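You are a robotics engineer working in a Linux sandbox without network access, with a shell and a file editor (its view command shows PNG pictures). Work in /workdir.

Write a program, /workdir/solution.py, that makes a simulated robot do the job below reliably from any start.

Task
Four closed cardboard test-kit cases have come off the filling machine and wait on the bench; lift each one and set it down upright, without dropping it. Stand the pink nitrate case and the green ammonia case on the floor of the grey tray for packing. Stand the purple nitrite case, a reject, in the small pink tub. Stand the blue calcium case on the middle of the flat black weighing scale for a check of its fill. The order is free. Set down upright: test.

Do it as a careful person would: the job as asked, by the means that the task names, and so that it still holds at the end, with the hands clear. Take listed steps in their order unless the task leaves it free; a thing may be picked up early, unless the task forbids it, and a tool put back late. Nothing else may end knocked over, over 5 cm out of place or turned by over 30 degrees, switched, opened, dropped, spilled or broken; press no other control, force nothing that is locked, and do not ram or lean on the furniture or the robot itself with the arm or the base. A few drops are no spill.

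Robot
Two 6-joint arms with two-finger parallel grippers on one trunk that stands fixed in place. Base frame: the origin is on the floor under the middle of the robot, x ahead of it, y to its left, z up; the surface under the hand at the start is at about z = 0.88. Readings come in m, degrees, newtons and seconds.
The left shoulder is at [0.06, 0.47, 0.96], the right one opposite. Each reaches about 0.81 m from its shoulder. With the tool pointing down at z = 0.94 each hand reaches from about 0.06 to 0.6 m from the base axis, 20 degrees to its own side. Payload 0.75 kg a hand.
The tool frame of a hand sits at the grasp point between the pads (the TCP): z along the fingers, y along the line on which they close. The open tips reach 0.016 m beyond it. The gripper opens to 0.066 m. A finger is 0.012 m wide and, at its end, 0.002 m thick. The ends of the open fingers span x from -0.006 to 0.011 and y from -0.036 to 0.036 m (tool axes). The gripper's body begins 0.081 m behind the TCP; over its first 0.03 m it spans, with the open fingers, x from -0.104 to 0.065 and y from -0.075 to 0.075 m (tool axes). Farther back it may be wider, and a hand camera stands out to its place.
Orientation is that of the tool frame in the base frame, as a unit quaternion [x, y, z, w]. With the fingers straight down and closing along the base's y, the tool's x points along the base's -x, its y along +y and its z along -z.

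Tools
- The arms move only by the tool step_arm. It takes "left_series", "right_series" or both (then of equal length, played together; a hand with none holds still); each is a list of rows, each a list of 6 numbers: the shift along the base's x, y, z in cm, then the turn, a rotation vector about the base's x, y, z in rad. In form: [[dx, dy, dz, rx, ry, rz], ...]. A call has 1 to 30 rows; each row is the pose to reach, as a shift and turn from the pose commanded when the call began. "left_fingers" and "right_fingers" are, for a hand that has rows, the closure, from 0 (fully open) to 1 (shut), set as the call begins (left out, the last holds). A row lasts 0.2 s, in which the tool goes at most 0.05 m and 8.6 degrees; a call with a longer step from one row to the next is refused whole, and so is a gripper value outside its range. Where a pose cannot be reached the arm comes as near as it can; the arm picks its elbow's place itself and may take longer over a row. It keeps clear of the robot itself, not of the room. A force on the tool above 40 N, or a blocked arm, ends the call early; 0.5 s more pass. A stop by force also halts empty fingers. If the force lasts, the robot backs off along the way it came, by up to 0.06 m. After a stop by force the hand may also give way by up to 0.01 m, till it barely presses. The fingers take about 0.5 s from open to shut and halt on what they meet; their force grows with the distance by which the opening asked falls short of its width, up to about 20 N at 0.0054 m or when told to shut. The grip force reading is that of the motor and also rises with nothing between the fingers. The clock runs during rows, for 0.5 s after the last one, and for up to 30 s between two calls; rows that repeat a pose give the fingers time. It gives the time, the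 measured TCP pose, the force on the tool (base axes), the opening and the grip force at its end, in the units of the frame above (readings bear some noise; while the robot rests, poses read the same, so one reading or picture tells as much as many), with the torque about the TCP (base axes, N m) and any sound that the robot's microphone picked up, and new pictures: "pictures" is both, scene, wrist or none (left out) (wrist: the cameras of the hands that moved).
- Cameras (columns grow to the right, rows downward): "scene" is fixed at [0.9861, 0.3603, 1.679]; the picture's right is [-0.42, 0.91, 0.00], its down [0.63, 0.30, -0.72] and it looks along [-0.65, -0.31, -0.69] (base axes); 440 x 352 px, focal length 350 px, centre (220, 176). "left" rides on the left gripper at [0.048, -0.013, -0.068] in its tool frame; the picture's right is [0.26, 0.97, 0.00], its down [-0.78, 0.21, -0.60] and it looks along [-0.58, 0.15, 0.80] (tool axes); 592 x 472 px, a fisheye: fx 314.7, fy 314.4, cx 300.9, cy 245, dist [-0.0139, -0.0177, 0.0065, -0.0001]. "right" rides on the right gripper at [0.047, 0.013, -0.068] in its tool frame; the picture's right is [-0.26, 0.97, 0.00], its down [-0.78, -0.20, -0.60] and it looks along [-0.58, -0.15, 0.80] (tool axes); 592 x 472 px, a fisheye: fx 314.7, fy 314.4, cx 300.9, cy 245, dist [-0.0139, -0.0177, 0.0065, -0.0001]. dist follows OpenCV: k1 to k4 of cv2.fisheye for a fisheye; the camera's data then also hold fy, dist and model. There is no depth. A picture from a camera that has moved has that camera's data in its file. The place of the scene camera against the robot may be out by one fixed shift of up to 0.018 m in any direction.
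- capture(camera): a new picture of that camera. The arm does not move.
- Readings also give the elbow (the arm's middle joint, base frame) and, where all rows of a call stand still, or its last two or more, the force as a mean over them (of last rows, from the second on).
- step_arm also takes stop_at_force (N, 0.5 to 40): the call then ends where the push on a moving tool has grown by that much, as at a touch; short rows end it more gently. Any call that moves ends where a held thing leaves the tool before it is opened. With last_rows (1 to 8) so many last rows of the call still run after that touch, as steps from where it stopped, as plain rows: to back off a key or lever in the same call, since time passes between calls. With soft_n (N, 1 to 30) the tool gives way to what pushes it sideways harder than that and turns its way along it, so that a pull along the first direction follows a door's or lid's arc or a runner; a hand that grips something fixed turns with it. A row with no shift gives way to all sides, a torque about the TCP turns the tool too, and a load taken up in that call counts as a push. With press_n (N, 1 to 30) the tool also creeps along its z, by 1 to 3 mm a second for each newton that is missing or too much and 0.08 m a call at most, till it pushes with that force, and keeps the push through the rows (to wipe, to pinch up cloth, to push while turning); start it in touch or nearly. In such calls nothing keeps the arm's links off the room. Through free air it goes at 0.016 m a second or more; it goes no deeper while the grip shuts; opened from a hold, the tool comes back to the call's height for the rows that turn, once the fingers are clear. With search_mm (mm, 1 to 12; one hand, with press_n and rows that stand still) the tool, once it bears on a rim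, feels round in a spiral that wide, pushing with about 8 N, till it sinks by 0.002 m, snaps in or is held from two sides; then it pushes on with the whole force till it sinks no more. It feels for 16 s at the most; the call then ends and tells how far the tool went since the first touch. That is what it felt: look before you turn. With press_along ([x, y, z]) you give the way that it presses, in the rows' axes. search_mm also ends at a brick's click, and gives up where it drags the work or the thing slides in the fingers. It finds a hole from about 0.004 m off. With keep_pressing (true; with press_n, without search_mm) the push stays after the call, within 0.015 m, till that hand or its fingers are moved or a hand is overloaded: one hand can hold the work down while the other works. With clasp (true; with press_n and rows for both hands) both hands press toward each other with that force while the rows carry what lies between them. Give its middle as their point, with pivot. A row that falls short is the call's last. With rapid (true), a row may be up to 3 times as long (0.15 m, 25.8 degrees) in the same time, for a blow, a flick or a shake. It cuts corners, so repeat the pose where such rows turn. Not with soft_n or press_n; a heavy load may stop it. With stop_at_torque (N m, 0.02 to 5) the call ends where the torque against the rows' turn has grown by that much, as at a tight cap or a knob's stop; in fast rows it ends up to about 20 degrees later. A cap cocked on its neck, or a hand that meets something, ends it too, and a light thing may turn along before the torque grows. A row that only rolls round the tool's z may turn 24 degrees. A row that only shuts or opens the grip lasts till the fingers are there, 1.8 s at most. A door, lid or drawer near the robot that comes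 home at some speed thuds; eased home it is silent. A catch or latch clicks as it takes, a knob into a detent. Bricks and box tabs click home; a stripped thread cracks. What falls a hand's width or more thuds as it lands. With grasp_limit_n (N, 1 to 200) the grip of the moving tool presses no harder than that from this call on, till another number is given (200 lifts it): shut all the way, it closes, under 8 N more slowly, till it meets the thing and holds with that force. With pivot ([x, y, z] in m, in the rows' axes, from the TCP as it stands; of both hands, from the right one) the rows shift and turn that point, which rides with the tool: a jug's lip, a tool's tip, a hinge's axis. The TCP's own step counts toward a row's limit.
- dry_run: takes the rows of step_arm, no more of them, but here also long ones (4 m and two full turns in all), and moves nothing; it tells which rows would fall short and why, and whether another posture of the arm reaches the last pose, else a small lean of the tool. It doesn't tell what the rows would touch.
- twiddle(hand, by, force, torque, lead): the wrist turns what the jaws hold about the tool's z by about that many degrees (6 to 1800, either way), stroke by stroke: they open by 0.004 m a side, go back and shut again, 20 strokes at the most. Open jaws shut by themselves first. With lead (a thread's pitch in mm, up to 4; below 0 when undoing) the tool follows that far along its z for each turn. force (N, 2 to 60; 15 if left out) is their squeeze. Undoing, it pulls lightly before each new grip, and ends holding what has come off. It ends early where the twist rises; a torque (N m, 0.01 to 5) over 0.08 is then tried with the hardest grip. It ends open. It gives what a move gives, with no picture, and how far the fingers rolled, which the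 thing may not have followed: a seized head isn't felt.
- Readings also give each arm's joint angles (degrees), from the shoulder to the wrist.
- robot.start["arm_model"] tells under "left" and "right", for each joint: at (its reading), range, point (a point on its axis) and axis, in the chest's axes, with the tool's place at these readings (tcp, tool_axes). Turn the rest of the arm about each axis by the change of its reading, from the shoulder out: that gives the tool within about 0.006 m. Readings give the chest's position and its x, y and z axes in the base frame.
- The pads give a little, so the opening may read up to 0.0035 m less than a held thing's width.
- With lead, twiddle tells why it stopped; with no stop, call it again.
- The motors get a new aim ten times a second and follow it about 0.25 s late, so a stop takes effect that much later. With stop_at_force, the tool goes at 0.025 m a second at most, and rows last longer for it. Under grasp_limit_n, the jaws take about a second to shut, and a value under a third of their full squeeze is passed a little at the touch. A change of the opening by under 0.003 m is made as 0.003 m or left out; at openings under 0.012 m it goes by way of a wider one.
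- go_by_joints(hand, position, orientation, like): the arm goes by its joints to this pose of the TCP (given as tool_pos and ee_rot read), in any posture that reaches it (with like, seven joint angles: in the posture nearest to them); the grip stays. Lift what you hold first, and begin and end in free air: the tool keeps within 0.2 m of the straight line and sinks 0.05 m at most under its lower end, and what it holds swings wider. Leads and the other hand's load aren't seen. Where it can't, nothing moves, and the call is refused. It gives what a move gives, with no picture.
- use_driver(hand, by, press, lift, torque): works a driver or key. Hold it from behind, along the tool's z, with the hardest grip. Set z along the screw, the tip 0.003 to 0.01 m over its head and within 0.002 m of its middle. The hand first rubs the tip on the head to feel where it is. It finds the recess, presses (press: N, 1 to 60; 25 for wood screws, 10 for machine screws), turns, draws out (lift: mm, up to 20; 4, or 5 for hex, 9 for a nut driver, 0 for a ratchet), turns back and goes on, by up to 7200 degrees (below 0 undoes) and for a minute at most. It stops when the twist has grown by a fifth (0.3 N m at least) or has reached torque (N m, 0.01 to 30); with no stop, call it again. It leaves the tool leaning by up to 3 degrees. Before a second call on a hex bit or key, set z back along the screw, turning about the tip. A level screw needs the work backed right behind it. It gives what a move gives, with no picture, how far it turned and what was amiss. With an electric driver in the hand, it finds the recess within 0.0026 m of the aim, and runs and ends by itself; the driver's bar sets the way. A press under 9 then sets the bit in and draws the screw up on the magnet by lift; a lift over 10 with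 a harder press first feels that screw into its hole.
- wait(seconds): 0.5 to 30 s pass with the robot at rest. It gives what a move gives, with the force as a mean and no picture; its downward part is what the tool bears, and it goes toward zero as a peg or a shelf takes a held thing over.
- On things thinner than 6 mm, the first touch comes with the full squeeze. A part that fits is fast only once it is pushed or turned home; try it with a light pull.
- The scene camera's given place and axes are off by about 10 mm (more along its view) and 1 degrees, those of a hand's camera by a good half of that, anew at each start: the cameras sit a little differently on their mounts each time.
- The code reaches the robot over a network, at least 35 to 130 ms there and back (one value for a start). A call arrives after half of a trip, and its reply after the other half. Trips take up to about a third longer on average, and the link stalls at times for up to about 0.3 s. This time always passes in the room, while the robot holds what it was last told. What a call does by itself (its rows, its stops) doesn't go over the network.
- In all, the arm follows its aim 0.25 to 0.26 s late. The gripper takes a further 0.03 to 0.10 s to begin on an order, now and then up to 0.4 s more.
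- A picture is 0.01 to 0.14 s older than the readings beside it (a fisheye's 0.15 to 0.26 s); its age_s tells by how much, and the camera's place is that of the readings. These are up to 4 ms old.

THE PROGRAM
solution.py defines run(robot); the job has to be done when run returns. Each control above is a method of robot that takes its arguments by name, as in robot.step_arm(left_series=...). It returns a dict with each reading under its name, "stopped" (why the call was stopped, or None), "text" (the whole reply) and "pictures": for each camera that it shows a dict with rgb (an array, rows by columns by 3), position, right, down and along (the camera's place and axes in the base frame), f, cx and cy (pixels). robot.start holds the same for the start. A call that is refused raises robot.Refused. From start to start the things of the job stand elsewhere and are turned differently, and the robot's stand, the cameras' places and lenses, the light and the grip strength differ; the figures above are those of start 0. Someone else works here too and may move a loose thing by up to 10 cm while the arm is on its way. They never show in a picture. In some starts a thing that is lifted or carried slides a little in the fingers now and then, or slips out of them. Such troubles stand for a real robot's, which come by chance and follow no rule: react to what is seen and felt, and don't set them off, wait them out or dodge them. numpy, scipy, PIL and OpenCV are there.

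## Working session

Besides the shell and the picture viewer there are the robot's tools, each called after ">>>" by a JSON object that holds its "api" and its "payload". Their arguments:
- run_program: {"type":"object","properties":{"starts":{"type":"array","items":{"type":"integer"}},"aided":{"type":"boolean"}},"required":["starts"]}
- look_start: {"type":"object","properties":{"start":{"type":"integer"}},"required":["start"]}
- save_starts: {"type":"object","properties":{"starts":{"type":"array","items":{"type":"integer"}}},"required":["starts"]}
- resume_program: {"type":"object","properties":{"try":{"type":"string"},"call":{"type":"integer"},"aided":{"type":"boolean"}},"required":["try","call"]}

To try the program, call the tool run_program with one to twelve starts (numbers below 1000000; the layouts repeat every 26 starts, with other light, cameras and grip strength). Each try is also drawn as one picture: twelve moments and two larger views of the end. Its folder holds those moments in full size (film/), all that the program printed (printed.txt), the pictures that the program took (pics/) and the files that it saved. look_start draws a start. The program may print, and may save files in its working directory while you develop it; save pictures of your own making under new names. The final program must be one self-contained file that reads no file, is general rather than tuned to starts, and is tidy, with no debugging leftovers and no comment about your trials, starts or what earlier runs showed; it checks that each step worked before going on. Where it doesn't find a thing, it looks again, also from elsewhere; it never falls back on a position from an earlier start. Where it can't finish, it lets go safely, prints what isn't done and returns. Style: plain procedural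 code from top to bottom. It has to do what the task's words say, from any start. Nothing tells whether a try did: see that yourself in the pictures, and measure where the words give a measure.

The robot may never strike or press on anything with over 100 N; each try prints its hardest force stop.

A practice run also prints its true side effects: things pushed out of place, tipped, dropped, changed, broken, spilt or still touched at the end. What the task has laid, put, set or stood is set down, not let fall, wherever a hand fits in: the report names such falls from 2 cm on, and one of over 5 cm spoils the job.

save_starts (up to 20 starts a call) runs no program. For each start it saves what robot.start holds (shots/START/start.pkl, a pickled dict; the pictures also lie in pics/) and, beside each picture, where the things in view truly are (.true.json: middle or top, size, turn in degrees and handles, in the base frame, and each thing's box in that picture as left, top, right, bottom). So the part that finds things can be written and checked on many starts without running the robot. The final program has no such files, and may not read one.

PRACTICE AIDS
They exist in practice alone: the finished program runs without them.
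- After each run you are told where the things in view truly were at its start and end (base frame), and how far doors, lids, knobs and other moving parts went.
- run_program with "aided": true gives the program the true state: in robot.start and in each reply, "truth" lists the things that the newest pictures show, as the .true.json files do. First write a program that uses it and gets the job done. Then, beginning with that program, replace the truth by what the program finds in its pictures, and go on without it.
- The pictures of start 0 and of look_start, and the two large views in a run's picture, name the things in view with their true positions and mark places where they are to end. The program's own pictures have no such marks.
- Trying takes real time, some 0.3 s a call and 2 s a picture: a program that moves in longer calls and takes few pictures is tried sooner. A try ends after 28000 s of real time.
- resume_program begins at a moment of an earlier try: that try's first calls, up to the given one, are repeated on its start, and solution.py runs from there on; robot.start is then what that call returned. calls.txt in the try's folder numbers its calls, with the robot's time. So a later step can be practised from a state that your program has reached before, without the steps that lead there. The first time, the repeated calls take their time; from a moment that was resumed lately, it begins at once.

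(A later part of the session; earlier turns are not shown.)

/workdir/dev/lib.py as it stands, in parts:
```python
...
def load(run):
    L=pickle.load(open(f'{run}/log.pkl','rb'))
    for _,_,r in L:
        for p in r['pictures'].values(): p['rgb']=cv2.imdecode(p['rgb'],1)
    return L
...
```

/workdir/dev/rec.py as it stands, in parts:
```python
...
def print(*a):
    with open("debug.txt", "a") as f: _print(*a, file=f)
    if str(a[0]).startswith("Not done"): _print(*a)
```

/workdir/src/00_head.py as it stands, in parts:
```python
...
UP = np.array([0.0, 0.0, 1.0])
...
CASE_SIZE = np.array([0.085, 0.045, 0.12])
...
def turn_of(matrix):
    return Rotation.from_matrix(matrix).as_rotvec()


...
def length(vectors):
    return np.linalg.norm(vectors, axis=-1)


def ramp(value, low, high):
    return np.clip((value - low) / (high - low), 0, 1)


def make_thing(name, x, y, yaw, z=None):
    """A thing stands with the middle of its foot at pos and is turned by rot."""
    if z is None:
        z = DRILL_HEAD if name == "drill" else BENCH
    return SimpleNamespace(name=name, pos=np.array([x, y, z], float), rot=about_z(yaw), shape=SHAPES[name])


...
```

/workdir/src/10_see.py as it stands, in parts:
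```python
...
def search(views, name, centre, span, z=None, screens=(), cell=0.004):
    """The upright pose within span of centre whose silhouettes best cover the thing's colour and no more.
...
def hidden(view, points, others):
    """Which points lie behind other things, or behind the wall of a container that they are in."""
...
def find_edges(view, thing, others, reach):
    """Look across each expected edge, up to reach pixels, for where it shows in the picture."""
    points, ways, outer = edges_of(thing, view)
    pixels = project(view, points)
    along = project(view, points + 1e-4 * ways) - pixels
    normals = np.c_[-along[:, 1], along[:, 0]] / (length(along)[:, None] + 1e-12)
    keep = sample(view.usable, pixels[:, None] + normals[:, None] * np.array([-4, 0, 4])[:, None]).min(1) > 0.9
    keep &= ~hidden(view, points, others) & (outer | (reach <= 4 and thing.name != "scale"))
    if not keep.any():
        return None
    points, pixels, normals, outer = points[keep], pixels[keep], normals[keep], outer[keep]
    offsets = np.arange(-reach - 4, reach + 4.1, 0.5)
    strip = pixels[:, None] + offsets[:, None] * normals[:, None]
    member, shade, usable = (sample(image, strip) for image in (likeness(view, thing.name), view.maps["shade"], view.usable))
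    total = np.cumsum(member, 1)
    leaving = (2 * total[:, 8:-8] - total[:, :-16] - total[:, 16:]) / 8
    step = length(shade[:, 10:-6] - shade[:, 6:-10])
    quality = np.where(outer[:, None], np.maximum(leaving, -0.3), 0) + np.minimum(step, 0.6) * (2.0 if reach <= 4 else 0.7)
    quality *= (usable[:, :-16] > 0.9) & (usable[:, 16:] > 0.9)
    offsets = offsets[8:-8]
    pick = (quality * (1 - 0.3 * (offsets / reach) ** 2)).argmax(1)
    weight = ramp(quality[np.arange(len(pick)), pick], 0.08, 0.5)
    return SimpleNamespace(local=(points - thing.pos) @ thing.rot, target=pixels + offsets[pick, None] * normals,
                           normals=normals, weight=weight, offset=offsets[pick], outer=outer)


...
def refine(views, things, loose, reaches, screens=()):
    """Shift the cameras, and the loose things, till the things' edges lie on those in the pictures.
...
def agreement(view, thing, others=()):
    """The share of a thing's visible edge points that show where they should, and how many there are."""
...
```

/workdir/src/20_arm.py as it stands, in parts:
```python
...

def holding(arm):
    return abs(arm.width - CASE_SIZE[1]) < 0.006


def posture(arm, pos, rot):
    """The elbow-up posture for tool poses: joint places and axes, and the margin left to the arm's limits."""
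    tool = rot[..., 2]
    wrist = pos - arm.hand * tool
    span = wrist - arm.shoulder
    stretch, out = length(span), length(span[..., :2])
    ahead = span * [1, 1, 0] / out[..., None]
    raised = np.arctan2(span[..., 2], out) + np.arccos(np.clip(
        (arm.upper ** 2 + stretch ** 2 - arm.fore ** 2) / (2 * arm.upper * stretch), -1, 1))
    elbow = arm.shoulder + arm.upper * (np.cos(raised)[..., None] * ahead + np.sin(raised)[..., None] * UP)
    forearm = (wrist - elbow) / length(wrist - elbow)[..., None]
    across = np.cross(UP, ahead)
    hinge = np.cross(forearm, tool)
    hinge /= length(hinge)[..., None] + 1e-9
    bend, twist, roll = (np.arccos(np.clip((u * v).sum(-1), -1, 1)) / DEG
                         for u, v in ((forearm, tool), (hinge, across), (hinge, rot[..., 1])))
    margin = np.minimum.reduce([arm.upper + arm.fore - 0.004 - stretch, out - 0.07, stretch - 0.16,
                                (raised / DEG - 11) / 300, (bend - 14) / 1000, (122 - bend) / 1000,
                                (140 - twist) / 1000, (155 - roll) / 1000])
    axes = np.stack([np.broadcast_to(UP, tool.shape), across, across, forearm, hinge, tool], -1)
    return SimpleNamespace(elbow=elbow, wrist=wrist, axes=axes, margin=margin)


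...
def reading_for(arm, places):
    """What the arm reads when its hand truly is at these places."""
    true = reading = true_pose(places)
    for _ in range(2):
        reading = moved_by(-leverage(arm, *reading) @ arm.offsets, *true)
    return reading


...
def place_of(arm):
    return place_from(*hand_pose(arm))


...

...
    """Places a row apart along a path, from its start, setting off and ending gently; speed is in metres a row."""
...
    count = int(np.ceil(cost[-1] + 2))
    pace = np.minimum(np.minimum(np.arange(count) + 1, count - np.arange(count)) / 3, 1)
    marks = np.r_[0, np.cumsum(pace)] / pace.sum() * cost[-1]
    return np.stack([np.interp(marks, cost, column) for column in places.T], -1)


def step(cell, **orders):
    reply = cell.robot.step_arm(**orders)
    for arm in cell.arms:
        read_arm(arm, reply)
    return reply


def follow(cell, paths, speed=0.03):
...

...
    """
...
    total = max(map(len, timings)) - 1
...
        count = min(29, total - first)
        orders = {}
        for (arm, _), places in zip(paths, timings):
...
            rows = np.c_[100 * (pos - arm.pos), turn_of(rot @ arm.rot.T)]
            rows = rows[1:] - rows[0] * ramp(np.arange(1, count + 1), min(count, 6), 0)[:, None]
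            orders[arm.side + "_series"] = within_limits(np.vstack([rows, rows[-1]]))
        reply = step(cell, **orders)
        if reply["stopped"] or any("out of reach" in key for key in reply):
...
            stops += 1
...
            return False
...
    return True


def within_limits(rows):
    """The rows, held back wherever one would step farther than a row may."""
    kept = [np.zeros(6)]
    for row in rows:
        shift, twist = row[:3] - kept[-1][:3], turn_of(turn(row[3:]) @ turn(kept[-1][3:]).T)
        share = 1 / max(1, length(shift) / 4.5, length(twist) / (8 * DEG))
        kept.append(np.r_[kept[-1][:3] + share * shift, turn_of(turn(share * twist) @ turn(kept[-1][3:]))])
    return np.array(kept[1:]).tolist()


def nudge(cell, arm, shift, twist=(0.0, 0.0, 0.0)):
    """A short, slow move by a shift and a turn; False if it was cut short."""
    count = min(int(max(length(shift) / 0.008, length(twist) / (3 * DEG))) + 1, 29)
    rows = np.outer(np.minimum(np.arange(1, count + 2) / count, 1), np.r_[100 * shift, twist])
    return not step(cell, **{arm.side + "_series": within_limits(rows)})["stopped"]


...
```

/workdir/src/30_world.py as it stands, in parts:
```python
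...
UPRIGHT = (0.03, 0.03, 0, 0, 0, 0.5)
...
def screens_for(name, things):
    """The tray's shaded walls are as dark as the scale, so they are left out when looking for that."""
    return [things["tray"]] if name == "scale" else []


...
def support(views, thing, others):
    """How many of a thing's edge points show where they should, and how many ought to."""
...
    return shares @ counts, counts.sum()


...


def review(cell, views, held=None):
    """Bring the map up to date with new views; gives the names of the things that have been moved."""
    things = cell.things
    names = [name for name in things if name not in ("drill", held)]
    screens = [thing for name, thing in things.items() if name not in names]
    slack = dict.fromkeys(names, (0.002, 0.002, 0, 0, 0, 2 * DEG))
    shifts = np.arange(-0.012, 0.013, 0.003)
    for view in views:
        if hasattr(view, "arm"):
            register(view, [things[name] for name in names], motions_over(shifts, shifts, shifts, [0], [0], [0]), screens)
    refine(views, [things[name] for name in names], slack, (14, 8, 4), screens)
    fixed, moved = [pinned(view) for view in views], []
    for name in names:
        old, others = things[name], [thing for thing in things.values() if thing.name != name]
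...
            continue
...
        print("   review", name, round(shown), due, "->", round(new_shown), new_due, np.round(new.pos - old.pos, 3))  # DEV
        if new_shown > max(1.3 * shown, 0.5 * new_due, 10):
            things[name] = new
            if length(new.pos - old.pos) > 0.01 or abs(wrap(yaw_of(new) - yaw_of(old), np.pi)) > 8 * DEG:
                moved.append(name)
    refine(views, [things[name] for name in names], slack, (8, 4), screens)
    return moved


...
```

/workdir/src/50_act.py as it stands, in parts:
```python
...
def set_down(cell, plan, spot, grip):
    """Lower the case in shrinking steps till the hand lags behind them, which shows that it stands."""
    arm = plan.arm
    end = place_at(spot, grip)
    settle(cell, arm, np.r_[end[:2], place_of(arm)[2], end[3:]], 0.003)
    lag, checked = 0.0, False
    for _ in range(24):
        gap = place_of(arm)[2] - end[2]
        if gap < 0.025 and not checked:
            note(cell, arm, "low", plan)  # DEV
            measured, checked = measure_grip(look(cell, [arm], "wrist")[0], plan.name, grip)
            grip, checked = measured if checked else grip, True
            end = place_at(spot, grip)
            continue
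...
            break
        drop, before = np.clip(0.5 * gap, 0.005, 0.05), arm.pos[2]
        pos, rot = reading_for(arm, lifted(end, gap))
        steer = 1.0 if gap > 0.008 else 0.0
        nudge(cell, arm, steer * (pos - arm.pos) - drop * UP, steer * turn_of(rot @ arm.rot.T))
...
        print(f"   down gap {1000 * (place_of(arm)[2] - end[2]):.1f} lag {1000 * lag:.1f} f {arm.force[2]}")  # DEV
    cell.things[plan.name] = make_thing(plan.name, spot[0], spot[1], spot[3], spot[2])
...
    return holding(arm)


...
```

```bash
cd /workdir && python3 - <<'EOF'
import pickle
L=pickle.load(open('runs/006_start4/log.pkl','rb'))
for n,kw,r in L:
    if r.get('stopped'): print(r['stopped'],'||',r['text'][:400].replace('\n',' | '),'\n')
EOF
python3 - <<'EOF'
import re
p='/workdir/src/10_see.py'; s=open(p).read()
s=s.replace("keep &= ~hidden(view, points, others) & (outer | (reach <= 4))","keep &= ~hidden(view, points, others) & (outer | (reach <= 4 and thing.name != \"scale\"))")
open(p,'w').write(s)

p='/workdir/src/20_arm.py'; s=open(p).read()
s=s.replace('''def timed(places, speed):
    """Places a row apart along a path, from its start, setting off and ending gently; speed is in metres a row."""
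    places = np.array(places)
    places[:, 3] = np.unwrap(places[:, 3])
    steps = np.diff(places, axis=0)
    cost = np.r_[0, np.cumsum(np.maximum(length(steps[:, :3]), 0.4 * length(steps[:, 3:])) + 1e-9)] / speed
''','''def timed(arm, path, speed):
    """Places a row apart along a path, from its start, setting off and ending gently; speed is in metres a row."""
    path = np.array(path)
    path[:, 3] = np.unwrap(path[:, 3])
    places = np.vstack([*np.linspace(path[:-1], path[1:], 6, endpoint=False, axis=1), path[-1]])
    steps, elbow = np.diff(places, axis=0), np.diff(posture(arm, *reading_for(arm, places)).elbow, axis=0)
    cost = np.maximum.reduce([length(steps[:, :3]), 0.4 * length(steps[:, 3:]), 1.5 * length(elbow)])
    cost = np.r_[0, np.cumsum(cost + 1e-9)] / speed
''')
a=s.index('def follow('); b=s.index('def within_limits')
s=s[:a]+'''def follow(cell, paths, speed=0.03):
    """Move hands along paths of places, given as pairs of arm and path. False if that didn't get to the end.

    The joints' friction can read as a force that stops a call, so the move is taken up again a few times.
    """
    timings = [timed(arm, path, speed) for arm, path in paths]
    total = max(map(len, timings)) - 1
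    timings = [places[np.minimum(np.arange(total + 1), len(places) - 1)] for places in timings]
    loaded = [arm for arm, _ in paths if holding(arm)]
    first = stops = 0
    while first < total:
        count = min(29, total - first)
        orders = {}
        for (arm, _), places in zip(paths, timings):
            pos, rot = reading_for(arm, places[first:first + count + 1])
            rows = np.c_[100 * (pos - arm.pos), turn_of(rot @ arm.rot.T)]
            rows = rows[1:] - rows[0] * ramp(np.arange(1, count + 1), min(count, 6), 0)[:, None]
            orders[arm.side + "_series"] = within_limits(np.vstack([rows, rows[-1]]))
        reply = step(cell, **orders)
        if reply["stopped"] or any("out of reach" in key for key in reply):
            print("   cut", reply["stopped"], [key for key in reply if "out of reach" in key], first, total)  # DEV
            stops += 1
            count = 1 + sum(length(places[first:first + count + 1, :3] - place_of(arm)[:3]) for (arm, _), places in zip(paths, timings)).argmin()
        if stops > 4 or not all(map(holding, loaded)):
            return False
        first += count
    return True


'''+s[b:]
s=s.replace('''def posture(arm, pos, rot):''','''def holding(arm):
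    return abs(arm.width - CASE_SIZE[1]) < 0.006


def posture(arm, pos, rot):''')
open(p,'w').write(s)

p='/workdir/src/30_world.py'; s=open(p).read()
s=s.replace('''def review(cell, views, held=None):''','''def sees_fairly(view, thing):
    """Whether a camera looks down on a thing steeply enough, or from near enough, to judge where it is."""
    way = view.pos - thing.pos
    return way[2] > 0.6 * length(way[:2]) or thing.name != "scale" and length(way) < 0.3


def review(cell, views, held=None):''')
s=s.replace('''        shown, due = support(views, old, others)
        if due < 10 or shown > 0.55 * due:
            continue
        new = search(views, name, old.pos[:2], 0.13, old.pos[2], screens_for(name, things), 0.006)
        refine(fixed, [new], {name: UPRIGHT}, (24, 14, 8, 4), others)
        new_shown, new_due = support(views, new, others)
''','''        fair = [view for view in fixed if sees_fairly(view, old)]
        shown, due = support(fair, old, others)
        if due < 10 or shown > 0.55 * due or hasattr(views[-1], "arm"):
            continue
        new = search(fair, name, old.pos[:2], 0.13, old.pos[2], screens_for(name, things), 0.006)
        refine(fair, [new], {name: UPRIGHT}, (24, 14, 8, 4), others)
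        new_shown, new_due = support(fair, new, others)
''')
s=s.replace('''    shares, counts = np.array([agreement(view, thing, others) for view in views]).T
''','''    shares, counts = np.reshape([agreement(view, thing, others) for view in views], (-1, 2)).T
''')
open(p,'w').write(s)

p='/workdir/src/50_act.py'; s=open(p).read()
s=s.replace('''def holding(arm):
    return abs(arm.width - CASE_SIZE[1]) < 0.006


''','')
s=s.replace("        if lag > 0.007 and gap < 0.01 or gap < -0.012 or lag > 0.02 or not holding(arm):","        if lag > (0.007 if gap < 0.008 else 0.03) or gap < -0.012 or not holding(arm):")
s=s.replace('''        short = drop - (before - arm.pos[2])
        lag = lag + short if short > 0.3 * drop else 0.0
''','''        sunk = before - arm.pos[2]
        lag = lag + drop - sunk if sunk < 0.002 else 0.0
''')
s=s.replace('''    cell.things[plan.name] = make_thing(plan.name, spot[0], spot[1], spot[3], spot[2])
    return holding(arm)''','''    cell.things[plan.name] = make_thing(plan.name, spot[0], spot[1], spot[3], spot[2])
    nudge(cell, arm, lag * UP)
    print(f"   eased gap {1000 * (place_of(arm)[2] - end[2]):.1f} f {arm.force[2]}")  # DEV
    return holding(arm)''')
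open(p,'w').write(s)
EOF
cat > build.sh <<'EOF'
#!/bin/sh
cd /workdir
if [ "$1" = final ]; then cat src/*.py | grep -v '# DEV' > solution.py; else cat src/*.py dev/rec.py > solution.py; fi
python3 -m py_compile solution.py && wc -l solution.py
EOF
chmod +x build.sh && ./build.sh; sed -n 1,3p src/10_see.py; tail -3 src/00_head.py
```

```text
stopped in row 2 (right hand): the force on the tool passed its limit at 40 N (the readings are from after the stop); the commanded pose is now the measured one || clock: 152.6 | left_tool_pos: [0.246, 0.3558, 1.2095] | left_ee_rot: [0.076, 0.997, 0.0, 0.018] | left_wrist_force: [-1.7, -0.2, -2.8] | left_ft_torque: [0.01, -0.14, 0.03] | left_width: 0.0661 | left_gripper_force: 0.0 | left_joint angles: [32.4, -20.5, 0.0, 81.1, -1.0, 117.6, 23.2] | left_elbow: [0.0181, 0.4962, 1.262] | right_tool_pos: [0.4269, 0.0556, 1.0892] | right_ee_rot: [-0.519, 0.789, 0.183, 0.273] | right_wr 

stopped in row 2 (right hand): the force on the tool passed its limit at 40 N (the readings are from after the stop); the commanded pose is now the measured one || clock: 216.2 | left_tool_pos: [0.2461, 0.3564, 1.2092] | left_ee_rot: [0.075, 0.997, -0.001, 0.017] | left_wrist_force: [0.6, 0.5, 0.0] | left_ft_torque: [0.04, 0.0, 0.03] | left_width: 0.0661 | left_gripper_force: 0.1 | left_joint angles: [32.1, -20.6, 0.0, 81.3, -0.9, 117.5, 23.1] | left_elbow: [0.0181, 0.4971, 1.262] | right_tool_pos: [0.6153, 0.0562, 1.0089] | right_ee_rot: [-0.284, 0.791, 0.186, 0.51] | right_wris 

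stopped in row 4 (right hand): the force on the tool passed its limit at 40 N (the readings are from after the stop); the commanded pose is now the measured one || clock: 220.7 | left_tool_pos: [0.246, 0.3564, 1.2092] | left_ee_rot: [0.075, 0.997, -0.001, 0.017] | left_wrist_force: [0.5, -0.3, 0.0] | left_ft_torque: [0.05, -0.04, 0.04] | left_width: 0.0661 | left_gripper_force: 0.0 | left_joint angles: [32.1, -20.6, 0.0, 81.3, -0.9, 117.5, 23.1] | left_elbow: [0.0181, 0.4971, 1.262] | right_tool_pos: [0.6106, 0.0516, 0.9971] | right_ee_rot: [-0.286, 0.795, 0.182, 0.503] | right_w 

1163 solution.py
# ---------------------------------------------------------------- pictures

def to_pixels(picture, points):
        side = np.abs(side + 0.002) - 0.002
    over = level - thing.shape[2]
    return np.hypot(np.maximum(side, 0), np.maximum(over, 0)) + np.minimum(np.maximum(side, over), 0)
```

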